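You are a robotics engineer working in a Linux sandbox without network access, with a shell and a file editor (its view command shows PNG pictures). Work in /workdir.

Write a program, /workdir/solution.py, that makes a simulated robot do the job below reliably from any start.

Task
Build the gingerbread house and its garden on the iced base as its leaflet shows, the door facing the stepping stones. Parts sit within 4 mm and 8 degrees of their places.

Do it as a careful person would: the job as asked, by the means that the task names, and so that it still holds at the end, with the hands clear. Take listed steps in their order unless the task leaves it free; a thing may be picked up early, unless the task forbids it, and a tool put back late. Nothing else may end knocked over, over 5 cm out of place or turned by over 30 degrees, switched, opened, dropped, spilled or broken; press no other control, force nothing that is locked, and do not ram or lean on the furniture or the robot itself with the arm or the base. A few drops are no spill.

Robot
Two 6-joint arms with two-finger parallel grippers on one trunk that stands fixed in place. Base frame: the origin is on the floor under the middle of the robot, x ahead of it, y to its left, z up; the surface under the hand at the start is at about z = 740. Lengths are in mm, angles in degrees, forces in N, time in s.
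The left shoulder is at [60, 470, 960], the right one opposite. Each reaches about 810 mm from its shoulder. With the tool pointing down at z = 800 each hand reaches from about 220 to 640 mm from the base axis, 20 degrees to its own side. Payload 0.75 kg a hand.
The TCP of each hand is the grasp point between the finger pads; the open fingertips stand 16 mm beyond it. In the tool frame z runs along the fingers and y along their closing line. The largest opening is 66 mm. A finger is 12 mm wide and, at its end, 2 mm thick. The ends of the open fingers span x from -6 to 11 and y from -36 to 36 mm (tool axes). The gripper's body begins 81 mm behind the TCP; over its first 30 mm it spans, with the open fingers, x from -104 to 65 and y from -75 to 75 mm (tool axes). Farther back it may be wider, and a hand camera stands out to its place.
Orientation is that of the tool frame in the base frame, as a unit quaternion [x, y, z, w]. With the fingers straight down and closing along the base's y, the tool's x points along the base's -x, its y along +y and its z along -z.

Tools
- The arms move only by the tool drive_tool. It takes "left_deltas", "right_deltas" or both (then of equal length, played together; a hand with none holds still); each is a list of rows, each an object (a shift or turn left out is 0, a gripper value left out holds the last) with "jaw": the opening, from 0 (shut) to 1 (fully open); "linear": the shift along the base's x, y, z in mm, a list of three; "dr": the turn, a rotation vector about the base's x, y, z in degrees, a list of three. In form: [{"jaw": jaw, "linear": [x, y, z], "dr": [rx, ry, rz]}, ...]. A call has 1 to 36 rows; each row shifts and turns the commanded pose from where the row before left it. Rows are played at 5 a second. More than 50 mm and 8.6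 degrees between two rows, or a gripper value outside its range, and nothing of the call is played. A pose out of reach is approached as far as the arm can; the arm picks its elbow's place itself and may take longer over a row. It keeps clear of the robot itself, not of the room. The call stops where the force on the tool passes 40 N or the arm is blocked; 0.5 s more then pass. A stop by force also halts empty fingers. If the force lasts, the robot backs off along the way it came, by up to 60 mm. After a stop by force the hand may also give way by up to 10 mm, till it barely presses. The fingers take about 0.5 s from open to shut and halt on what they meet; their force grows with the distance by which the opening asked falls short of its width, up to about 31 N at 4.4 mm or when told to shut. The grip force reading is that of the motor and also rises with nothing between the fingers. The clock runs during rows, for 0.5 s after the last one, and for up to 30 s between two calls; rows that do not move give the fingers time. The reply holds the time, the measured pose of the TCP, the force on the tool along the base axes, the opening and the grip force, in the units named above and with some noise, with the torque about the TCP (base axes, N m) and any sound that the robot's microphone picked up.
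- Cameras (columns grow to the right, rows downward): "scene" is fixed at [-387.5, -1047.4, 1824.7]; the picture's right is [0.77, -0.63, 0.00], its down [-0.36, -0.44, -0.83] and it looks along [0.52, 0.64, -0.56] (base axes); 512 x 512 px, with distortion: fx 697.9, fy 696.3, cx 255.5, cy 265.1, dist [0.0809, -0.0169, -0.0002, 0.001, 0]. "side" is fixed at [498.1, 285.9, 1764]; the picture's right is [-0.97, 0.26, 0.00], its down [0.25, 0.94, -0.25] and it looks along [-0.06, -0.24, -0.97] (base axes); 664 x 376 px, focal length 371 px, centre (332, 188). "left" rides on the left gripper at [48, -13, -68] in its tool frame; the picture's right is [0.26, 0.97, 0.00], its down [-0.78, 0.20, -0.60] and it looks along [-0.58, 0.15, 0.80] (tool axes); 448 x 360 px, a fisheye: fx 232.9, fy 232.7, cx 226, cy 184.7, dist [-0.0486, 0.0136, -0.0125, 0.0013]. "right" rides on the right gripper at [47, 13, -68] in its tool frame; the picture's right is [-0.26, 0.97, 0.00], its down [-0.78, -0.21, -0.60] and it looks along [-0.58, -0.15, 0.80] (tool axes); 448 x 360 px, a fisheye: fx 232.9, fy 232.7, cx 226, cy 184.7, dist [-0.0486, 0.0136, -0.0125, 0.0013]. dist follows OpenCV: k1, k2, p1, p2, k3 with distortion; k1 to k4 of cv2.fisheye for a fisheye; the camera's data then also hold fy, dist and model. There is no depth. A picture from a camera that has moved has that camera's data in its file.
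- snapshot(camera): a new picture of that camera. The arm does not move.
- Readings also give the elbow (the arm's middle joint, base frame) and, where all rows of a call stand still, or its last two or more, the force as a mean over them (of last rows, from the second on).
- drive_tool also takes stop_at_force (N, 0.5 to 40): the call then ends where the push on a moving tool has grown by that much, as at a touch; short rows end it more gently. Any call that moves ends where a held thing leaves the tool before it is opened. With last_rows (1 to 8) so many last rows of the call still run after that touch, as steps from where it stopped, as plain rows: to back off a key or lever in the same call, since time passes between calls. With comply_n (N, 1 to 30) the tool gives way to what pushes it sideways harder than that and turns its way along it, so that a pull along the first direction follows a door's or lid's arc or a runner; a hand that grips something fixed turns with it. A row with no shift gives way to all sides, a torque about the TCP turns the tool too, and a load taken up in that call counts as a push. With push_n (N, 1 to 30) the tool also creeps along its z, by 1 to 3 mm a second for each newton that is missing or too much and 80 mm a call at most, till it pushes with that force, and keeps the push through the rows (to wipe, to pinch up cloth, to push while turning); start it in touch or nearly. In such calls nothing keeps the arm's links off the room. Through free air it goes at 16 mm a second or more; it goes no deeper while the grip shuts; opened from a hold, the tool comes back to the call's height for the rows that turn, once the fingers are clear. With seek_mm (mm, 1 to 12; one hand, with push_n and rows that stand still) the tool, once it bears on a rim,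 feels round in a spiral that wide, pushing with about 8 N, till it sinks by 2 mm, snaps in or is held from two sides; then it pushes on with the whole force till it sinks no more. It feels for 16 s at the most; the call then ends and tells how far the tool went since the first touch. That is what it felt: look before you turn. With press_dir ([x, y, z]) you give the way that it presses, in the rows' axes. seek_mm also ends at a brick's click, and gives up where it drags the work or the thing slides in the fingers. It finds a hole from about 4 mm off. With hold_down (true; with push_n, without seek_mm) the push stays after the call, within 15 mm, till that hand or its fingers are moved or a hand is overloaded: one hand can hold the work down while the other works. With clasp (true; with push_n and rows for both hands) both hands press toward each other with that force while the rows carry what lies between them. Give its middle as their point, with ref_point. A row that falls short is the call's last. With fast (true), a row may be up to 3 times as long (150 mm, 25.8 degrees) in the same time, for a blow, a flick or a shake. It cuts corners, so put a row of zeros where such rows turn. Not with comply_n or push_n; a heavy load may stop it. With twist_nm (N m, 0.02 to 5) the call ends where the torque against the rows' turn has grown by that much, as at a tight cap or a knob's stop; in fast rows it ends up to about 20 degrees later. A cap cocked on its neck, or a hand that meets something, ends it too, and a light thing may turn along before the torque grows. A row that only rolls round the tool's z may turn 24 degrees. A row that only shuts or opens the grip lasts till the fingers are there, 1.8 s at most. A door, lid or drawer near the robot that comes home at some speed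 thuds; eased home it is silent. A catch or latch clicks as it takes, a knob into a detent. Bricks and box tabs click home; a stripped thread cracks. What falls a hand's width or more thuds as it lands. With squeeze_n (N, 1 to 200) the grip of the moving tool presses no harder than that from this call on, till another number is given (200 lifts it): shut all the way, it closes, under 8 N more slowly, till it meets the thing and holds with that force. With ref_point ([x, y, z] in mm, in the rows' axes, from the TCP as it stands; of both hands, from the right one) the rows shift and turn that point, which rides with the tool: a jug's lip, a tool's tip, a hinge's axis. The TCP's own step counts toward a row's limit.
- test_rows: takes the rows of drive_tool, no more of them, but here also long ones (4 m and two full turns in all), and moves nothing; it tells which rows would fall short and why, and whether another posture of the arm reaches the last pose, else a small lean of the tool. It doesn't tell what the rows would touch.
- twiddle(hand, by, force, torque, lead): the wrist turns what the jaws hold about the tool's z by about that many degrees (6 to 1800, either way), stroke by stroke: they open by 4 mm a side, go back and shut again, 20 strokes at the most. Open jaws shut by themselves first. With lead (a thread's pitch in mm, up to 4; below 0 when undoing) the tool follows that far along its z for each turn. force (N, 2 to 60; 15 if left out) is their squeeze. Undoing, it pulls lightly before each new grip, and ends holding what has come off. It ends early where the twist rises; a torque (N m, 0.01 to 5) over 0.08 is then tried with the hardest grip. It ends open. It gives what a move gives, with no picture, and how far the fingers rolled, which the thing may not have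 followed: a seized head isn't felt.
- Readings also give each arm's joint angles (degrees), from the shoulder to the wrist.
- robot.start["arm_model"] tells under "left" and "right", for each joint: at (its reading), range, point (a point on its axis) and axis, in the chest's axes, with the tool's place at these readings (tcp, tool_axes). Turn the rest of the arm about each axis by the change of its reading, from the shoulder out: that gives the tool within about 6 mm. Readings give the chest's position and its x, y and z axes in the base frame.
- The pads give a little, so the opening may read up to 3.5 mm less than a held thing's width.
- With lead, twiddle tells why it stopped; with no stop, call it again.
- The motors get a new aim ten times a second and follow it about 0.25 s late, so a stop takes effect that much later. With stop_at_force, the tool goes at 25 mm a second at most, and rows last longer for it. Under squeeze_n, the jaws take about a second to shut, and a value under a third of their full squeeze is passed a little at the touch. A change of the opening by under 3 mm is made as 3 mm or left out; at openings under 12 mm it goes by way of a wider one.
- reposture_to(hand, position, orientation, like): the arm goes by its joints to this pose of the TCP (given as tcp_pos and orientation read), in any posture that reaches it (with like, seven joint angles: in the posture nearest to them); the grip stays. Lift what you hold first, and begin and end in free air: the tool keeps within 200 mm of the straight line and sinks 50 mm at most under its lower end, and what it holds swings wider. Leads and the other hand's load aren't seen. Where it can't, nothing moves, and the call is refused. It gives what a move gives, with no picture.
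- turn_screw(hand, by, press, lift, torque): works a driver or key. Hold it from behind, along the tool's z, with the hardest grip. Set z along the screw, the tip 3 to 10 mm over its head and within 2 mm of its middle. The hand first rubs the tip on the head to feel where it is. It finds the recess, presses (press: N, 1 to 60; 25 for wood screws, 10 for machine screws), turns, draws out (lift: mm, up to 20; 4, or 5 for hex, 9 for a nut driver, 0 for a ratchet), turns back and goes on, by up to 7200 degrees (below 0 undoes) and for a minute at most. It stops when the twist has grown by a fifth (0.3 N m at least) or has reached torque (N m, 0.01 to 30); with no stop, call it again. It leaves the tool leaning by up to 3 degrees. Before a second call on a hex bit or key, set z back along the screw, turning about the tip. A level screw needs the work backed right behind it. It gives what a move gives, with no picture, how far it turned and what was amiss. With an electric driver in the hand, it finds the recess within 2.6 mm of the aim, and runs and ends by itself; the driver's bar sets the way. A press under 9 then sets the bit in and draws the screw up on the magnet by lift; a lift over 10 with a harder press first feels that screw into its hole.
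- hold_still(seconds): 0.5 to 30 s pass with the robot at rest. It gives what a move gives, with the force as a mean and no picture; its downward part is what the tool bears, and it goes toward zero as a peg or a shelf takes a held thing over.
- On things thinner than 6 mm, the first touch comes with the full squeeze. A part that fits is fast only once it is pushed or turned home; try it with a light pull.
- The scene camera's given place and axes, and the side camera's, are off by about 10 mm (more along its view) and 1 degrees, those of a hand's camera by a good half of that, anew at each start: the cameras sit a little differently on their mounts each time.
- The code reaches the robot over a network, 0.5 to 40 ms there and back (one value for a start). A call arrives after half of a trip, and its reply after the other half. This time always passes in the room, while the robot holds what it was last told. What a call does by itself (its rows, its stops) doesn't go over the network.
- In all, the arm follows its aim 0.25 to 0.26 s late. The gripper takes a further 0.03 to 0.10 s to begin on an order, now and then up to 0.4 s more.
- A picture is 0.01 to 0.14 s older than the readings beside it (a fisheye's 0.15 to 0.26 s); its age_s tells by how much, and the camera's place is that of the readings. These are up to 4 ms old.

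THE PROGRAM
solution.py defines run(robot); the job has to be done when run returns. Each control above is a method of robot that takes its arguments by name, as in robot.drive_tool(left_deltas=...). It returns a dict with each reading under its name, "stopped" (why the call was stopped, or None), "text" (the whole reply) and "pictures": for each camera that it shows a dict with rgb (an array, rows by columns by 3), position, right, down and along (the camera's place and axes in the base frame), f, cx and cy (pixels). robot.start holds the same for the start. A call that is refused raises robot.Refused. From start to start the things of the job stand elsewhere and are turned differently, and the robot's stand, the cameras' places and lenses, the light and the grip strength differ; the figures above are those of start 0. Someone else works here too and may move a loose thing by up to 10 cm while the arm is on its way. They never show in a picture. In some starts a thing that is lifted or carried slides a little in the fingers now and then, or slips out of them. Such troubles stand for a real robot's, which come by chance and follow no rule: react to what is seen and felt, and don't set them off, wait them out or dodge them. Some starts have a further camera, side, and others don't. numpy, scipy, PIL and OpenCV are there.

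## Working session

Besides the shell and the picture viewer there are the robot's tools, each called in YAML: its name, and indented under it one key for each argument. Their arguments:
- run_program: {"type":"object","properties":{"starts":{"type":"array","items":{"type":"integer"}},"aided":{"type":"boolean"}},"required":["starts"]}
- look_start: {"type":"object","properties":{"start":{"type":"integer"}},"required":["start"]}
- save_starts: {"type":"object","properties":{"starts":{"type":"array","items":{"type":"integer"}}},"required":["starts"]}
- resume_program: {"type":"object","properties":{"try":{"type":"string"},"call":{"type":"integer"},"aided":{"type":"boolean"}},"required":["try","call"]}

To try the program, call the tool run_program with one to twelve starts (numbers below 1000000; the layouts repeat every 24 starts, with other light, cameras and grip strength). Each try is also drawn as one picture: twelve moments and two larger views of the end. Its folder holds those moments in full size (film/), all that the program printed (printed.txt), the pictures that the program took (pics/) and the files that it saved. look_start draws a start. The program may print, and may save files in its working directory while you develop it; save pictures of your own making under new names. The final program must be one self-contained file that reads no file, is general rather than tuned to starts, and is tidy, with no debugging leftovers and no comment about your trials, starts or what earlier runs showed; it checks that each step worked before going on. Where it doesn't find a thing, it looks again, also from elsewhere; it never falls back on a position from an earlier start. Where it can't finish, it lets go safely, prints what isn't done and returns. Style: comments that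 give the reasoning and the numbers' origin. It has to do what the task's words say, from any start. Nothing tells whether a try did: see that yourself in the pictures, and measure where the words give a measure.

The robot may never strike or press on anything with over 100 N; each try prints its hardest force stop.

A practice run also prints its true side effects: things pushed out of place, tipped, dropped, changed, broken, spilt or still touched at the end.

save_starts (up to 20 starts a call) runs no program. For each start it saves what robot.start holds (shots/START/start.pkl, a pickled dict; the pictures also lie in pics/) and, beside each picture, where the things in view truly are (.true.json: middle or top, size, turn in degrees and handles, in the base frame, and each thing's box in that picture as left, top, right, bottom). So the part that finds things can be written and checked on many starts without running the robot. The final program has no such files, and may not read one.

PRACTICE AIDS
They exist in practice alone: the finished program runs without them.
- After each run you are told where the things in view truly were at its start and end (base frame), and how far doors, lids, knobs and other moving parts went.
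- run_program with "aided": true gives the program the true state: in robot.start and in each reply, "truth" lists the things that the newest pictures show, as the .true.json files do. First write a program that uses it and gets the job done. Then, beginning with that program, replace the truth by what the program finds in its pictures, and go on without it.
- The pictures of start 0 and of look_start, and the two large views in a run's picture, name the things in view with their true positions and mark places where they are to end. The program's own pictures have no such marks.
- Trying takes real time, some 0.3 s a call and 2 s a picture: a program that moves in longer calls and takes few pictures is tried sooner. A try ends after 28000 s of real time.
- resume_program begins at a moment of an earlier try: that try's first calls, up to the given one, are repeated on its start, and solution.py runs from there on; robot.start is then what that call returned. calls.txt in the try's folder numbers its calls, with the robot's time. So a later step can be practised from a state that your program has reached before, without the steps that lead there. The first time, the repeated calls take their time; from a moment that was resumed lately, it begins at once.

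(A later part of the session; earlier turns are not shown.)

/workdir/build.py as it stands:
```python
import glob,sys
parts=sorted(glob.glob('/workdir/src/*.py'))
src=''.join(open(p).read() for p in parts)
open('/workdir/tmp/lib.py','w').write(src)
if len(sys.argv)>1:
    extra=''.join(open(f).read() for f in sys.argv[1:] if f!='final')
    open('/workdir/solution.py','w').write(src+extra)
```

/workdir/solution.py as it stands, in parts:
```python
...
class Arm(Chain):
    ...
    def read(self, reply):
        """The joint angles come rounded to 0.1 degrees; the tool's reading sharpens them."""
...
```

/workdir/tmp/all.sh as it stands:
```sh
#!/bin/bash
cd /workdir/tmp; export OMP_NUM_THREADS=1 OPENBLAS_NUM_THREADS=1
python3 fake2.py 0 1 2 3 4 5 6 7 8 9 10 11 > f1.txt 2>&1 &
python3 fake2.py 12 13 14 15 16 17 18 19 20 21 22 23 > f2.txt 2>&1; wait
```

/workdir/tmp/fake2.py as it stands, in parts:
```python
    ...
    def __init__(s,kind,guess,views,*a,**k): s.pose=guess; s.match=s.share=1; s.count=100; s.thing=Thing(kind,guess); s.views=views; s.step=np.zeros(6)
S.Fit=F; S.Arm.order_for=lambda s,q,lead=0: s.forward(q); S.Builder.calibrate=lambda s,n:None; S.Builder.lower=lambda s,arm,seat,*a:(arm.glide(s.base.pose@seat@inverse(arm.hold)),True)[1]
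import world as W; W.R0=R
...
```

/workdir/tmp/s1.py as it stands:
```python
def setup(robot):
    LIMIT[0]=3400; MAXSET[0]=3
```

```bash
cd /workdir && sed -i 's/^S.Fit=F; S.Arm.order_for/S.Fit=F; S.find_stick=lambda views,pose:(pose,np.ones(len(views))); S.Arm.order_for/' tmp/fake2.py && python3 build.py && time timeout 550 bash tmp/all.sh; cat tmp/f1.txt tmp/f2.txt
```

```text
0 base [-160.    0.] wall:L>L1 wall:L>L1 wind:L>L1 door:L>L0 roof:R>R1 roof:R_ roof:R>R2 cand:R>R2 foot:L>L1 foot:L>L0 poin:L~>R2 poin:L~>R3 stem:R>R6 loll:L>L1 loll:R_ loll:L>L3 cap:R>R3 fenc:L>L2 fenc:L>L1 fenc:L>L1 | 1021 s sim, 69 cpu
1 loll:R_ stem:R_ base [-200.    0.] wall:L>L1 wall:L>L1 wind:L>L1 door:L>L0 roof:R>R1 roof:R_ roof:R>R3 cand:R>R2 foot:L>L1 foot:L>L0 poin:L~>R3 poin:L~>R5 stem:R>R7 loll:L>L2 loll:R_ loll:L>L2 cap:R>R3 fenc:L>L2 fenc:L>L1 fenc:L>L1 | 1084 s sim, 85 cpu
2 stem:L_ base [-140.  -20.] wall:L>L2 wall:L>L1 wind:L>L0 door:L>L1 roof:R>R2 roof:R>R0 cand:R>R1 foot:L>L0 foot:L>L0 poin:L~~>L1 poin:L~~>L2 stem:L>L2 loll:R>R2 loll:R>R4 cap:R>R7 fenc:L~>R2 fenc:L>L2 fenc:L>L1 | 1067 s sim, 46 cpu
3 base [-100.  -60.] wall:L>L2 wall:L>L1 wind:L>L3 door:L>L1 roof:R>R1 roof:R>R1 cand:R>R2 foot:L>L1 foot:L>L0 poin:L~>R4 poin:L~>R2 stem:R>R5 loll:R_ loll:L>L2 loll:R_ loll:L>L2 cap:R>R2 fenc:L>L3 fenc:L>L1 fenc:L>L0 | 992 s sim, 75 cpu
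4 loll:R_ base [-180.    0.] wall:L>L1 wall:L>L1 wind:L>L0 door:L>L1 roof:R>R1 roof:R>R0 cand:R>R1 foot:L>L0 foot:L>L0 poin:L~~>L1 poin:L~~>L2 stem:R_ stem:L>L3 loll:R>R2 loll:R>R4 cap:R>R7 fenc:L~>R2 fenc:L>L2 fenc:L>L1 | 1079 s sim, 55 cpu
5 loll:L_ loll:L_ base [-220.   20.] wall:L>L0 wall:L>L0 wind:L>L0 door:L>L0 roof:R>R1 roof:R_ roof:L>L0 cand:R>R4 foot:L>L3 foot:L>L1 poin:L~>R2 poin:L~>R5 stem:R>R2 loll:R>R5 loll:L_ loll:L>L2 cap:R>R2 fenc:L>L2 fenc:L>L1 fenc:L>L1 | 1079 s sim, 74 cpu
6 stem:L_ base [-180.   60.] wall:L>L0 wall:L>L1 wind:L>L0 door:L>L0 roof:R>R1 roof:R_ roof:L>L0 cand:R>R4 foot:L>L3 foot:L>L1 poin:L~>R2 poin:L~>R3 stem:R>R2 loll:L>L2 loll:R>R3 cap:R>R2 fenc:L>L2 fenc:L>L1 fenc:L>L1 | 1027 s sim, 61 cpu
7 rack [-100.    0.] base [-180.   20.] wall:L>L1 wall:L>L1 wind:L>L0 door:L>L2 roof:R>R2 roof:R>R1 cand:R>R2 foot:L>L1 foot:L>L7 poin:L~~>L2 poin:L~>R6 stem:R>R3 loll:R>R1 loll:R>R2 cap:R>R2 fenc:L~>R3 fenc:L~TROUBLE the left hand has lost its load [('step', 2743), ('build_in', 2713), ('<lambda>', 26), ('hand_over', 2314), ('<lambda>', 26), ('close_on', 2209), ('grip', 1071), ('play', 1028), ('check_load', 993)] | 971 s sim, 46 cpu
8 rack [-140.    0.] roof:R_ loll:R_ base [-240.    0.] wall:L>L1 wall:L>L3 wind:L>L1 door:L>L1 roof:R>R0 roof:R>R1 cand:R>R1 foot:R>R1 foot:L12 rack [-140.    0.] loll:L_ base [-240.    0.] wall:L>L0 wall:L>L1 wind:L>L1 door:L>L0 roof:R>R1 roof:R_ roof:L>L1 cand:R>R2 foot:L~>R2 foot:L>L2 poin:L~>R1 poin:L~>R1 stem:R>R2 loll:R>R5 loll:L_ loll:L>L5 cap:R>R1 fenc:L>L2 fenc:L>L2 fenc:L>L2 rack [140.  -0.] | 1153 s sim, 72 cpu
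13 rack [-120.    0.] loll:R_ base [-180.   20.] wall:L>L2 wall:L>L1 wind:L~>R1 door:L>L1 roof:R>R0 roof:R>R1 cand:R>R1 foot:L>L3 foot:L>L1 poin:L~>R4 poin:L~>R2 stem:R>R3 loll:R_ loll:L>L2 loll:R>R6 cap:R>R2 fenc:L>L4 fenc:L>L1 fenc:L>L1 rack [120.   0.] | 1029 s sim, 77 cpu
14 roof:R_ base [-220.    0.] wall:L>L0 wall:L>L1 wind:L>L0 door:L>L0 roof:R>R1 roof:R_ roof:L>L1 cand:R>R2 foot:L>L4 foot:L>L2 poin:L~>R1 poin:L~>R5 stem:R>R2 loll:R>R5 loll:R_ loll:R>R3 cap:R>R1 fenc:L>L2 fenc:L>L2 fenc:L>L2 | 1041 s sim, 71 cpu
15 base [-180.   80.] wall:L>L3 wall:L>L1 wind:L>L3 door:L>L1 roof:R>R1 roof:R_ roof:R>R2 cand:R>R1 foot:L>L2 foot:L>L1 poin:L~>R2 poin:L~>R3 stem:R>R5 loll:R_ loll:L>L2 loll:R>R7 cap:R>R3 fenc:L>L5 fenc:L>L10 fenc:L>L1 | 1041 s sim, 80 cpu
16 rack [-140.    0.] base [-40.  20.] loll:R_ base [-60.   0.] wall:L~>R5 wall:L~>R2 wind:L~>R5 door:L~>R2 roof:R>R2 roof:R_ roof:L>L3 cand:R>R3 foot:R>R3 foot:L~>R1 poin:L~>R2 poin:L~>R2 stem:R>R2 loll:R>R3 loll:R>R2 cap:R>R1 fenc:L>L2 fenc:R>R3 fenc:R>R2 rack [140.   0.] | 1246 s sim, 61 cpu
17 loll:R_ base [-220.    0.] wall:L>L0 wall:L>L1 wind:L>L0 door:L>L0 roof:R>R1 roof:R>R4 cand:R>R2 foot:L>L4 foot:L>L3 poin:L~>R1 poin:L~>R3 stem:R>R2 loll:R_ loll:R>R4 loll:R_ loll:R>R3 cap:R>R1 fenc:L>L2 fenc:L>L2 fenc:L>L2 | 1084 s sim, 73 cpu
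18 rack [-140.    0.] wall:R>R2 wall:R>R2 wind:R>R4 door:L~>R1 roof:R>R1 roof:R>R3 cand:R>R2 foot:R>R2 foot:R>R1 poin:L~>R2 poin:L~>R5 stem:R>R2 loll:L>L3 loll:R_ loll:R>R1 cap:R>R1 fenc:R>R3 fenc:R>R2 fenc:R>R1 rack [140.   0.] | 1062 s sim, 57 cpu
19 loll:R_ loll:R_ base [-220.   20.] wall:L>L1 wall:L>L2 wind:L>L1 door:L>L1 roof:R>R0 roof:R_ roof:R>R1 cand:R>R2 foot:L~>R1 foot:L>L4 poin:L~>R1 poin:L~>R2 stem:R>R2 loll:R
real	9m10.011s
user	0m0.003s
sys	0m0.003s
```

```bash
cd /workdir && cat src/l_handle.py src/m_build.py
```

```text
# ---------------------------------------------------------------------------------------------
# Handling
# ---------------------------------------------------------------------------------------------

class Handler(Planner):
    """Single actions. Each checks its outcome and raises Trouble if that is not as meant."""

    def opening(self, tool, width, things):
        """The widest handy opening that keeps the fingers off the neighbours."""
        gaps = np.minimum(width + np.array([26, 20, 15, 11, 7]), OPEN)
        room = self.clearance(carried(tool, hand_balls(gaps)), things)
        return gaps[np.argmax(room >= min(room[-1] - 0.5, 5))]

    def close_on(self, arm, thing, grasp, width):
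        """Go in along the fingers, in steps too short to harm what they may land on, and shut them."""
        tool, gap, giver = thing.pose @ grasp, arm.gap, self.other(arm)
        shared = giver.load is thing
        for back, pace, within in ((BACK - 6, 10, 2.5), (25, 8, 4), (14, 8, 1.8), (0, 5, 1.4)):
            goal = tool @ shift(z=-back)
            arm.glide(goal, pace)
            arm.settle(goal, within)
            blocked = (inverse(goal) @ arm.pose)[2, 3] < -4.5
            if blocked:
                break
        if shared and not blocked:
            giver.grip(0, min(SQUEEZE[thing.kind], EASED))
        if blocked or not arm.shut_on(thing.kind, width):
            arm.grip(gap)
            if shared:
                giver.grip(0, SQUEEZE[thing.kind])
            arm.glide(tool @ shift(z=-BACK))
            thing.lost = not shared
            raise Trouble(f'the {thing.kind} was missed')
        arm.load, arm.hold, arm.grasp, arm.width = thing, inverse(grasp), grasp, width
        thing.seat, arm.faults = None, 0

    def let_go(self, arm, gap=None):
        """Take the tension out of the arm, open, and back off along the fingers."""
        gap = gap or self.opening(arm.pose, arm.width, self.standing())
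        arm.follow(arm.q[None], free=False)
        arm.load = None
        arm.grip(gap)
        arm.glide(arm.pose @ shift(z=-BACK - 8), 7)

    def lift(self, arm):
        """Raise a load by 24 mm: straight up, or if it lay, on a slant that shuns what is built."""
        ways = 24 * np.vstack([Z, Z + 0.6 * turn(2, span(0, 330, 30))[:, :3, 0]])
        steps = np.multiply.outer([0.4, 1], np.c_[ways, np.zeros(len(ways))])
        balls = arm.balls()[:-len(FOREARM_BALLS)] + steps[:, :, None]
        room = np.minimum(gap_to(balls, self.built()).min(0), 10)
        best = 0 if arm.load.pose[2, 2] > 0.7 else np.argmax(room > room.max() - 1.5)
        arm.glide(moved(arm.pose, ways[best]), 6)

    def pick(self, thing, arm, grasp, width, trust):
        """Take a part up, unless a last look speaks against its pose and that is not trusted."""
        tool = thing.pose @ grasp
        self.travel(arm, tool @ shift(z=-BACK), self.opening(tool, width, self.standing(thing)))
        leaning = upright(thing.kind, thing.pose)
        fit = self.refit(thing.kind, thing.pose, [self.snap(arm)], [thing], [1 if leaning else 0.5])
        if fit.share > 0.4 and misfit(thing, fit.pose)[0] < (14 if leaning else 5):
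            thing.pose = fit.pose
        elif fit.count > 15 and not trust:
            return False
        self.close_on(arm, thing, grasp, width)
        self.lift(arm)
        self.gauge(arm, [self.snap(arm)])
        return True

    def gauge(self, arm, views):
        """Measure how the load sits in the hand; returns whether it was made out."""
        pose = (self.find_lollipop if arm.load.kind == 'lollipop' else self.find_load)(arm, views)
        if pose is not None:
            arm.hold, arm.load.pose = inverse(arm.pose) @ pose, pose
        return pose is not None

    def find_load(self, arm, views):
        """A load can slide and turn between the pads."""
        kind, pads, fits = arm.load.kind, shift(TIP_X, 0, 8), []
        slip = difference(pads, arm.hold @ arm.grasp @ pads)
        spread = np.array([2, 1, 2, 3, 4, 3])
        if kind in ('candy stick', 'stem') or kind in PLATES and arm.width < 8:
            # Its faces lie flush with the pads, whatever earlier pictures have made of it.
            slip, spread = slip * [1, 0, 1, 0, 1, 0], np.array([2, 0.8, 2, 0.9, 3, 0.9])
        guess = arm.pose @ pads @ nudge(slip) @ inverse(arm.grasp @ pads)

        def fit(guess, loose):
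            return Fit(kind, guess, views, spread * [loose, 1, loose, 1, loose, 1], self.standing(),
                       arm.pose @ pads)

        for loose in (1, 2, 4, 8):
            fits.append(fit(guess, loose))
            if fits[-1].match > (0.65 if loose < 4 else 0.4):
                break
        best = max(fits, key=lambda fit: fit.match - 0.04 * fits.index(fit))
        if best.match < 0.55 and len(views) > 1:   # it may be too far off for a fit to get there
            x, z, angle = grid(span(-18, 18, 2), span(-18, 18, 2), span(-32, 32, 4))
            guesses = arm.pose @ pads @ shift(x, 0, z) @ turn(1, angle) @ inverse(arm.grasp @ pads)
            scores = agreements(kind, guesses, views, 2)
            for _ in range(4):
                top = scores.argmax()
                scores[np.hypot(x - x[top], z - z[top]) + np.abs(angle - angle[top]) / 3 < 7] = 0
                best = max(best, fit(guesses[top], 1), key=lambda fit: fit.match)
        return best.pose if best.match > 0.4 else None

    def find_lollipop(self, arm, views):
        """Its ball rolls any way between the pads. The first view, the hand's own, places the ball;
        it takes a second one to tell how far the stick leans toward that camera.
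        """
        if unseen('lollipop', arm.hold):
            return None
        ball = Fit('lollipop', arm.load.pose, views[:1], [1.5, 1, 1.5, 0.01, 0.01, 0.01],
                   self.standing(), moved(arm.pose, (arm.load.pose - arm.pose)[:3, 3]),
                   {'glaze': EDGES['lollipop']['orange']})
        pose, scores = find_stick(views, ball.pose)
        return pose if ball.match > 0.4 and scores.sum() > 0.13 * len(views) else None

    def hand_over(self, giver, seat_costs):
        taker, thing = self.other(giver), giver.load
        grasp, width = self.plan_pass(giver, seat_costs)
        self.travel(giver, self.plan_meeting(giver, grasp, width))
        views, bound = [self.snap(giver)], taker.solve(thing.pose @ grasp)

        def wish(ways, q):
            return across(giver.pose, 0)(ways, q) + np.abs(q - bound).max(1) / 45

        with contextlib.suppress(Trouble):
            views.append(self.look(thing.centre, [taker], (170, 220, 280, 350), wish, [thing], False))
        self.gauge(giver, views)
        grasp, width = self.plan_pass(giver, seat_costs, taker_only=True)
        self.travel(taker, thing.pose @ grasp @ shift(z=-BACK - 15), width + 16, shoo=False)
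        self.close_on(taker, thing, grasp, width)
        self.let_go(giver, giver.width + 16)
        taker.check_load()

    def put_down(self, arm, pose):
        """Set the load down on the table or in the rack. If the fingers get there first, it falls
        the last bit.
        """
        def tool(height):
            tool = pose @ inverse(arm.hold)
            lowest = np.min(carried(tool, hand_balls(arm.gap)) @ [0, 0, 1, -1])
            return raised(tool, height + max(TABLE - lowest, 0))

        thing = arm.load
        self.travel(arm, tool(25))
        views = [self.snap(arm)]
        self.gauge(arm, views)
        if apart(arm.pose, tool(25)) > 70:
            raise Trouble(f'the {thing.kind} has shifted in the hand')
        if upright(thing.kind, pose):   # feel for the slot, farther to its sides each time
            rack = self.fit('rack', self.rack.pose, views, [self.rack], 0.5).pose
            for pose in rack @ inverse(self.rack.pose) @ pose @ shift(y=[0, 1, -1, 2, -2, 3, -3]):
                arm.glide(tool(15), 4)
                arm.settle(tool(15), 1.2)
                arm.glide(tool(6), 3, free=False)
                if (arm.pose - tool(6))[2, 3] < 2.6:
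                    break
            else:
                raise Trouble(f'the {thing.kind} does not go into the rack')
        arm.glide(tool(5), 6)
        arm.glide(tool(-1.5), 3, free=False)
        self.let_go(arm)
        thing.pose = pose

    def put_away(self, arm):
        """A step toward a free hand. A plate held by its faces cannot be laid flat: it is racked."""
        kind = arm.load.kind
        if kind not in PLATES or arm.width > 8:
            return self.put_down(arm, self.plan_put_down(arm))
        places = self.rack_places(kind)
        cost, pose = min((self.plan_seating(arm, place) for place in places),
                         key=lambda offer: offer[0] + self.whim())
        if np.isfinite(cost):
            return self.put_down(arm, pose)
        return self.hand_over(arm, {each: np.min([self.offers(each, kind, place).min(1)
                                                  for place in places], axis=0) for each in self.arms})

    def sight_base(self, views):
        """Follow the base if it has moved; then take each view's own error out by it."""
        loads = [arm.load for arm in self.arms if arm.load]
        fit = self.fit('base', self.base.pose, views, [self.base])
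        if fit.match < 0.4 and fit.count > 30 + 40 * self.setbacks:   # a glimpse may mislead
            raise Trouble('the base is no longer where it was')
        if fit.match > 0.4 and fit.count > 30:
            self.place_base(flat(*fit.pose[:2, 3], yaw_of(fit.pose), self.base.pose[2, 3]))
        for view in views:
            fit = Fit('base', self.base.pose, [view], [0.7, 0.7, 0.7, 0.15, 0.15, 0.15],
                      self.standing(self.base) + loads)
            view.pose = self.base.pose @ inverse(fit.pose) @ view.pose

    def watch(self, arm, watchers, seat=None):
        """Bring the base's pose and the load's up to date; returns whether the load was made out.

        After a catch at a seat, also see that what the load is to rest on still stands.
        """
        views = [self.snap(each) for each in watchers]
        self.sight_base(views)
        for thing in self.bearers(arm.load.kind, seat) if seat is not None else ():
            fit = self.refit(thing.kind, thing.pose, views, [thing], [1])
            if fit.count > 60 and fit.match > 0.5 and misfit(thing, fit.pose)[1] > 9:
                raise Trouble(f'the {thing.kind} has been knocked')
        return self.gauge(arm, views)

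    def lower(self, arm, seat, watchers, catches):
        """One try at bringing the load down into its seat. Where it catches, it bears only with
        what 4 mm of the soft arm give, some 3 N, and the pictures show that it has stayed behind.
        """
        # The pictures may mislead by some tenths of a millimetre: the aim spirals outward.
        load, stray = arm.load, np.sqrt(catches) * turn(2, 137.5 * catches)[:3, 0]
        stray *= 0.55 if load.kind == 'lollipop' else 0.35
        stages = [inverse(self.base.pose) @ np.array(poses)
                  for poses in self.plan_entry(arm, moved(self.base.pose @ seat, stray))]
        feet = load.middle + np.outer([1, -1], FOOT.get(load.kind, 0) * X)
        feet -= load.size[2] * Z * bool(GATES[load.kind])

        def tool(place, height=0):
            return raised(self.base.pose @ place, height) @ inverse(arm.hold)

        # A move down through free air tells the friction for the last bit, which goes the same way.
        arm.glide(tool(stages[0][0], 16), 5)
        arm.glide(tool(stages[0][0], 7), 4)
        arm.settle(tool(stages[0][0], 7), 1.3)
        for places in stages:
            if not np.isfinite(self.effort(arm, tool(seat)[None], arm.width, None, 0, True)):
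                return False   # the load has turned in the hand, which would now brush something
            for place in places:
                arm.glide(tool(place), 5 if ENTRY[load.kind] > 20 else 3, free=False)
            vital = load.kind in PLATES or load.kind == 'lollipop' and places is stages[0]
            if not self.watch(arm, watchers) and vital:
                return False
            heights, aims = (apply(each, feet)[:, 2] for each in (load.pose, self.base.pose @ place))
            behind = (heights - aims)[aims < aims.min() + 1].max()
            if behind > (4.5 if places is stages[-1] else 2.4):
                return False
            if load.kind == 'lollipop' and misfit(load, self.base.pose @ seat)[1] > 10:
                return False   # its end has landed beside the hole, and the ball has rolled
        aside = norm((load.centre - apply(self.base.pose @ seat, load.middle))[:2])
        return (aside < (min(1.6 + 0.4 * catches, 3) if load.kind == 'roof' else 3)   # it has no guide
                and misfit(load, self.base.pose @ seat)[1] < (10 if load.kind in ('cap', 'lollipop') else 6))

    def seat(self, arm, seat):
        """Build the load in at its seat on the base, and return pictures of it.

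        If the load turns out to sit wrong in the hand for that, it is kept and there are none.
        """
        thing, helper, entry = arm.load, self.other(arm), ENTRY[arm.load.kind]
        hover = entry + 13
        arm.faults += 1

        def suits(most=180.0):
            nonlocal seat
            cost, pose = self.plan_seating(arm, self.base.pose @ seat)
            seat = inverse(self.base.pose) @ pose
            return (np.isfinite(cost + unseen(thing.kind, arm.hold))
                    and norm(difference(thing.pose, pose)[3:]) <= most)

        def tool(height):
            return raised(self.base.pose @ seat @ inverse(arm.hold), height)

        # First from above all that is built, in case the base was moved meanwhile.
        suits()
        top = max(each.centre[2] + 50 for each in [self.base, *self.riders(self.base)])
        self.travel(arm, arm.lifted(tool(0), max(top - (self.base.pose @ seat)[2, 3], entry + 25)))
        seen = self.watch(arm, [arm])
        if not suits() or thing.kind == 'lollipop' and not seen:
            return []
        self.travel(arm, tool(hover))
        tilted = self.base.pose @ seat @ turn(1, entry_tilt(thing.kind) * np.array([-1, 0, 1]))
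        arm.claim = arm.solve(np.array([*tilted @ inverse(arm.hold), tool(0) @ shift(z=-BACK)]))
        target = apply(self.base.pose @ seat, PART_BALLS[thing.kind][:, :3]) + entry * Z
        wish = across(tool(0))
        if thing.kind == 'roof':
            wish = from_side(tool(0)[:3] @ arm.hold[:, 2], 0.1)
        elif thing.kind == 'lollipop':   # from low down, and crosswise to the hand's own camera
            wish = across(turn(2, heading((tool(0) @ arm.mount)[:3, 3] - target[0])), 0.45, 0.2)
        watchers = [arm]
        try:
            with contextlib.suppress(Trouble):
                watchers.append(self.post(target, [helper], wish=wish, but=[thing], shoo=False))
            for catches in range(12):
                seen = self.watch(arm, watchers, seat if catches else None)
< truncated 14 characters >  if not suits(25) or thing.kind == 'lollipop' and not seen:
                    return []
                if self.lower(arm, seat, watchers, catches):
                    self.let_go(arm)
                    thing.seat, thing.pose = seat, self.base.pose @ seat
                    return [self.snap(each) for each in watchers]
                arm.glide(raised(arm.pose, hover - (arm.pose - tool(0))[2, 3]), 5, free=False)
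                arm.anchor()
            arm.faults += 1
            raise Trouble(f'the {thing.kind} does not go in')
        finally:
            arm.claim = None

    def bearers(self, kind, seat):
        """The built-in parts on which a part at this seat rests."""
        return [thing for thing in self.built()
                if kind in BEARS.get(thing.kind, ()) and norm((thing.seat - seat)[:2, 3]) < 62]

    def drag(self, holder, step):
        """Wedge the shut fingertips into a free slot and draw the holder along with them."""
        arm, tool = self.plan_drag(holder, step)
        self.travel(arm, tool @ shift(z=-BACK), 0)
        fit = self.fit(holder.kind, holder.pose, [self.snap(arm)], [holder], 0.5)
        if fit.match < 0.3:
            raise Trouble(f'the {holder.kind} is no longer where it was')
        tool = fit.pose @ inverse(holder.pose) @ tool
        arm.glide(raised(tool, 9))
        arm.settle(raised(tool, 9), 1.2)
        arm.glide(raised(tool, -9), 4, free=False)   # the tips wedge some 5 mm deep, under about 5 N
        start, lead = arm.pose, np.zeros(3)
        shares = [*np.linspace(0, 1, int(norm(step) / 20) + 2)[1:], 1, 1]
        try:
            for share in shares if start[2, 3] < tool[2, 3] - 1 else ():
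                goal = moved(tool, share * step)
                arm.play([arm.order_for(arm.solve(raised(moved(goal, lead), -12)))], lag=90)
                # The soft arm trails by some 25 mm; the order leads it by as much.
                lead = np.clip(lead + 0.5 * (goal - arm.pose)[:3, 3] * [1, 1, 0], -40, 40)
        except Trouble:   # it has jammed; the rest of the way is planned anew
            self.idle += 3
        self.shift_holder(holder, moved(holder.pose, (arm.pose - start)[:3, 3] * [1, 1, 0]))
        arm.anchor()
        arm.glide(raised(arm.pose, 30), 6)

    def shift_holder(self, holder, pose):
        for thing in self.riders(holder):
            thing.pose = pose @ inverse(holder.pose) @ thing.pose
        holder.pose = pose


# ---------------------------------------------------------------------------------------------
# The job
# ---------------------------------------------------------------------------------------------

def at_rest(kind, seat):
    return raised(seat, -FALL.get(kind, 0))


def sits(thing, seat, within=3.2):
    """Whether a part is as near its place as the task asks, 4 mm and 8 degrees.

    What is to take another part must stand more upright than that. A lollipop leans as far as its
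    hole lets it, so it is its height that tells.
    """
    pose = at_rest(thing.kind, seat)
    off = (thing.centre - apply(pose, thing.middle)) * ([0.5, 0.5, 1] if thing.kind == 'lollipop' else 1)
    return norm(off) < within and misfit(thing, pose)[1] < (4 if thing.kind in ('wall', 'footed tree') else 8)


class Builder(Handler):
    def __init__(self, robot):
        super().__init__(robot)
        self.rack_place = None   # where the rack stood at first
        self.arranged = False    # base and rack stand within reach
        self.doubtful = False    # something may have moved unseen
        # Odd pictures can also leave a fit or a plan with nothing to work on.
        self.mishaps = (Trouble, robot.Refused, ValueError, LookupError, cv2.error)

    def go_home(self):
        for arm in sorted(self.arms, key=lambda arm: -abs(arm.pose[1, 3])):
            with contextlib.suppress(Trouble):
                self.send_home(arm)

    def prepare(self):
        self.go_home()
        self.calibrate(4)
        self.survey()
        self.rack_place, self.doubtful = Thing('rack', self.rack.pose), bool(self.missing)

    def write_off(self):
        self.missing += [thing.kind for thing in self.things if thing.lost]
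        self.things = [thing for thing in self.things if not thing.lost]

    def take_stock(self):
        """After a mishap: look the table over, follow the holders, and find what is lost."""
        self.write_off()
        self.go_home()
        self.floor = TABLE + 125
        try:
            views = self.overview()
            for holder in [thing for thing in self.things if thing.kind in HOLDERS]:
                self.follow(holder, views)
        finally:
            self.floor = TABLE
        self.review()
        self.write_off()
        if set(self.missing) & set(PLATES):
            with contextlib.suppress(Trouble):
                views += self.rack_views(self.rack.pose)
        self.find_missing(views)
        for kind, seat in self.todo():   # a part may have slipped right into its place
            if not any(kind in BEARS.get(other, ()) for other, _ in self.todo()):
                for thing, like in itertools.product(self.loose(kind), seat @ SYMMETRY[kind]):
                    if sits(thing, self.base.pose @ like):
                        thing.seat = like
        self.doubtful = False

    def follow(self, holder, views):
        """If a holder has been moved, find it; what it carries has gone along."""
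        fit, group = self.fit(holder.kind, holder.pose, views, [holder]), [holder, *self.riders(holder)]

        def backing(fit):
            carry = fit.pose[None] @ inverse(holder.pose)
            return sum(agreements(thing.kind, carry @ thing.pose, views, 2)[0] for thing in group)

        if fit.match < 0.5:
            guesses = sweep(holder.kind, flat(0, 0, 0), views,
                            [thing for thing in self.things if thing not in group],
                            allowed=lambda ground: norm(ground - holder.centre) < 130)
            guesses = [guess @ turn(2, 180 * (guess[:3, 0] @ holder.pose[:3, 0] < 0)) @ shift(x)
                       for guess in guesses for x in ((-41, 0, 41) if holder is self.rack else (0,))]
            fits = [self.fit(holder.kind, guess, views, group) for guess in guesses]
            fit = max([fit] + [each for each in fits if each.match > 0.5], key=backing)
        if norm(fit.thing.centre - holder.centre) > 4 and fit.match > 0.3:
            self.shift_holder(holder, flat(*fit.pose[:2, 3], yaw_of(fit.pose), holder.pose[2, 3]))
            self.arranged = False

    def inspect(self, thing):
        """A close look at a part, to bring its pose up to date."""
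        fit = self.examine(thing, 0.55)
        if fit.match < (0.4 if upright(thing.kind, thing.pose) else 0.47):
            thing.lost = True
            raise Trouble(f'the {thing.kind} is no longer where it was')
        thing.pose = fit.pose

    def take(self, things, seat_costs=None):
        """Pick up the handiest of these parts; returns the arm that holds it."""
        seat_costs = seat_costs or dict.fromkeys(self.arms, LAYING[things[0].kind])
        plan, doubted = self.plan_pick(things, seat_costs), None
        for _ in range(3):
            if plan:
                self.inspect(plan[0])
                plan = self.plan_pick(plan[:1], seat_costs)
            if not plan:
                break
            if self.pick(*plan, trust=doubted is not None and misfit(plan[0], doubted)[0] < 3):
                return plan[1]
            doubted = plan[0].pose
        self.arranged = False
        raise Trouble(f'no {things[0].kind} can be reached')

    def arrange(self):
        """The arms are too short for the kit as it is laid out: draw rack and base nearer."""
        self.arranged = self.setbacks > 2   # if this keeps failing, make do as things stand
        for holder, costs in ((self.rack, self.rack_costs), (self.base, self.base_costs)):
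            for _ in range(8):
                step = self.plan_site(holder, costs(), [self.rack_place] * (holder is self.base))
                if not norm(step):
                    break
                self.haul(holder, step)
        self.arranged = True

    def haul(self, holder, step):
        """Shift a holder by a step; but if a loose part lies in its way, only move that aside."""
        others = [thing for thing in self.standing(*self.riders(holder)) if thing.kind in RESTS]
        hits = self.in_the_way(holder, step, [thing for thing in others if thing.seat is None])
        if hits:
            lane = swept(holder, 1.15 * step)
            arm = self.take(hits[:1], self.clearing_costs(hits[0], lane))
            self.put_down(arm, self.plan_put_down(arm, lane=lane))
        else:
            self.drag(holder, step)
            self.find_holder(holder)

    def find_holder(self, holder):
        if holder is self.base:
            self.calibration.base_moved()
            self.calibrate(3)
        else:
            views = [self.look(apply(holder.pose, [x, 0, 30]), distances=(220, 260, 300))
                     for x in (-60, 60)]
            self.shift_holder(holder, self.fit(holder.kind, holder.pose, views, [holder], 2).pose)

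    def verify(self, thing, views):
        """See that a built-in part is at its seat, or else count it as loose again."""
        pose = self.base.pose @ thing.seat
        spots, fits = apply(pose, PART_BALLS[thing.kind][:, :3]), []
        borne = [other for other in self.built() if thing in self.bearers(other.kind, other.seat)]
        # Some room is left for the pictures' error, as long as the part is easily taken out again.
        within = 4.2 if borne or thing.kind in FALL else 3.2
        for side in (None, pose[:3, 1], -pose[:3, 1], pose[:3, 0]):
            if side is not None:
                with contextlib.suppress(Trouble):
                    views = views[-1:] + [self.look(spots, wish=from_side(side + Z), but=[thing])]
                    self.sight_base(views[-1:])
            pose = self.base.pose @ thing.seat
            for loose in (0.7, 2.5):
                fits.append(self.fit(thing.kind, at_rest(thing.kind, pose), views, [thing], loose))
                if fits[-1].match > 0.45 and sits(fits[-1].thing, pose, within):
                    return
        fits.append(self.refit(thing.kind, at_rest(thing.kind, pose), views, [thing]))
        fit = max(fits, key=lambda fit: fit.match)
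        # But for a roof, what bears another part is held in place by it, and mostly hidden.
        if fit.count > 25 and (thing.kind == 'roof' or not borne):
            thing.pose, thing.lost = fit.pose, fit.match < 0.45
            for each in [thing, *borne]:
                each.seat = None
            print(f'The {thing.kind} is not at its place.')
            self.doubtful = True

    def review(self):
        """Verify all that is built, the latest first, in pictures from all round."""
        views = []
        for bearing in (45, 135, 225, 315) if self.built() else ():
            with contextlib.suppress(Trouble):
                way = self.base.pose[:3, :3] @ turn(2, bearing)[:3, 0]
                views.append(self.look(self.base.centre + 45 * way + 35 * Z,
                                       distances=(220, 260, 320), wish=from_side(way + Z)))
        self.sight_base(views)
        for thing in self.built()[::-1]:
            if thing.seat is not None:
                self.verify(thing, views)

    def build_in(self, kind, seat):
        """One step toward getting a part to this seat."""
        arm = next((arm for arm in self.arms if arm.load), None)
        strays = sorted((thing for thing in self.riders(self.base) if thing.seat is None),
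                        key=lambda thing: -thing.centre[2])
        if arm and arm.load.kind != kind:
            self.put_away(arm)
            return
        seat_costs = self.seat_costs(kind, seat)
        if arm and arm.faults < 2 and np.isfinite(self.plan_seating(arm, self.base.pose @ seat)[0]
                                                  + unseen(kind, arm.hold)):
            thing, views = arm.load, self.seat(arm, seat)
            if views:
                self.sight_base(views)
                self.verify(thing, views)
        elif arm and (kind in PLATES or kind == 'cap' and arm.hold[2, 2] > 0):   # upside down
            self.hand_over(arm, seat_costs)
        elif arm:
            self.put_down(arm, self.plan_put_down(arm, seat_costs))
        elif strays and strays[0].kind != kind:
            self.take(strays[:1])
        elif self.loose(kind):
            self.take(strays[:1] or self.loose(kind), seat_costs)
        else:
            raise Trouble(f'no {kind} can be found')

    def put_rack_back(self):
        for _ in range(3):
            step = (self.rack_place.centre - self.rack.centre) * [1, 1, 0]
            if norm(step) > 20:
                self.haul(self.rack, step)

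    def step(self):
        """Do the next thing that needs doing; returns whether all is done."""
        if not self.rack_place:
            self.prepare()
        elif self.doubtful:
            self.take_stock()
        elif not self.todo():
            if self.setbacks < 4:
                self.put_rack_back()
            self.review()
            return not self.todo()
        elif not self.arranged and not any(arm.load for arm in self.arms):
            self.arrange()
        else:
            self.build_in(*self.todo()[0])
        return False

    def work(self):
        """Go on till all is done, or till many steps in a row have built nothing in."""
        least = len(PARTS)
        while self.idle < 40:
            try:
                if self.step():
                    return
            except self.mishaps as trouble:
                print(f'Looking again: {trouble}.')
                self.doubtful, self.setbacks = True, self.setbacks + 1
            self.idle += 1
            if len(self.todo()) < least:
                least, self.idle, self.setbacks = len(self.todo()), 0, 0

    def wind_up(self):
        """Lay down what is still held, take the hands away, and say what is not done."""
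        self.idle = self.setbacks = 0
        for _, arm in itertools.product(range(4), self.arms):
            with contextlib.suppress(*self.mishaps):
                if arm.load:
                    self.setbacks += 1
                    self.put_away(arm)
        with contextlib.suppress(*self.mishaps):
            if self.rack_place:
                self.put_rack_back()
        with contextlib.suppress(*self.mishaps):
            self.go_home()
        if self.todo():
            print('Not built in: ' + ', '.join(kind for kind, _ in self.todo()) + '.')
        else:
            print('The house and its garden are built.')
        if self.rack_place and norm(self.rack_place.centre - self.rack.centre) > 50:
            print('The rack is not back at its place.')


def run(robot):
    builder = Builder(robot)
    builder.work()
    builder.wind_up()
```

```bash
cd /workdir && pkill -f fake2.py; sleep 1; ps aux | grep python | head; cp -r src src_v7 && python3 build.py tmp/dbg.py tmp/e16.py tmp/s1.py && python3 -c "import ast;ast.parse(open('solution.py').read())"; cat tmp/e16.py | tail -30
```

```text
agent     2036  0.0  0.0   4320  2652 ?        S    03:04   0:00 grep python
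    finally: LOW.clear()
B=[]
@wrap_method(Arm,'glide')
def _(f,s,goal,*a,**k):
    f(s,goal,*a,**k)
    if LOW:
        P=inverse(B[0].base.pose@LOW[0]); say('    aim',(P@goal@s.hold)[:3,3].round(1),'err',difference(P@goal@s.hold,P@s.load.pose).round(1))
@wrap_method(Surveyor,'confirm')
def _(f,s,fit):
    r=f(s,fit); say('confirm',fit.thing.kind,fit.thing.centre.round(),round(fit.match,2),bool(r),finfo(LASTFIT[-1]),len(LASTFIT[-1].views)); return r
SKIP=[]; LIMIT=[1e9]; MAXSET=[99]
@wrap_method(Planner,'todo')
def _(f,s): return [p for p in f(s) if p[0] not in SKIP]
@wrap_method(Builder,'step')
def _(f,s):
    if NOW['t']>LIMIT[0] or s.setbacks>MAXSET[0]: raise TimeoutError('time')
    if len(VIEWS)-DONE[0]>60: dump()
    try: return f(s)
    except Trouble: raise
    except Exception: say(traceback.format_exc()); raise
def layout(robot):
    b=[t for t in robot.start['truth'] if 'base' in t['name']][0]['centre']
    return min(BASES,key=lambda k:norm(np.array(BASES[k])-b[:2]))
HOUSE=['wall','window gable','door gable','roof','candy stick']; GARDEN=[k for k in RESTS if k not in HOUSE]
def run(robot):
    setup(robot); b=Builder(Spy(robot))
    try: b.work(); b.wind_up(); after(b); say('TODO',[k for k,_ in b.todo()])
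    except Exception: say(traceback.format_exc()); b.snap(b.arms[0])
    finish()
BASES={0: (505, 56), 1: (556, 67), 2: (472, 41), 3: (449, 77), 4: (506, 42), 5: (544, 73), 6: (509, 30), 7: (552, -20), 8: (552, -70), 9: (447, -7), 10: (509, -70), 11: (556, -12), 12: (566, 28), 13: (527, -49), 14: (538, 37), 15: (531, -86), 16: (632, -109), 17: (537, 42), 18: (535, -165), 19: (536, -48), 20: (538, -41), 21: (538, 41), 22: (539, 89), 23: (563, -21)}
```

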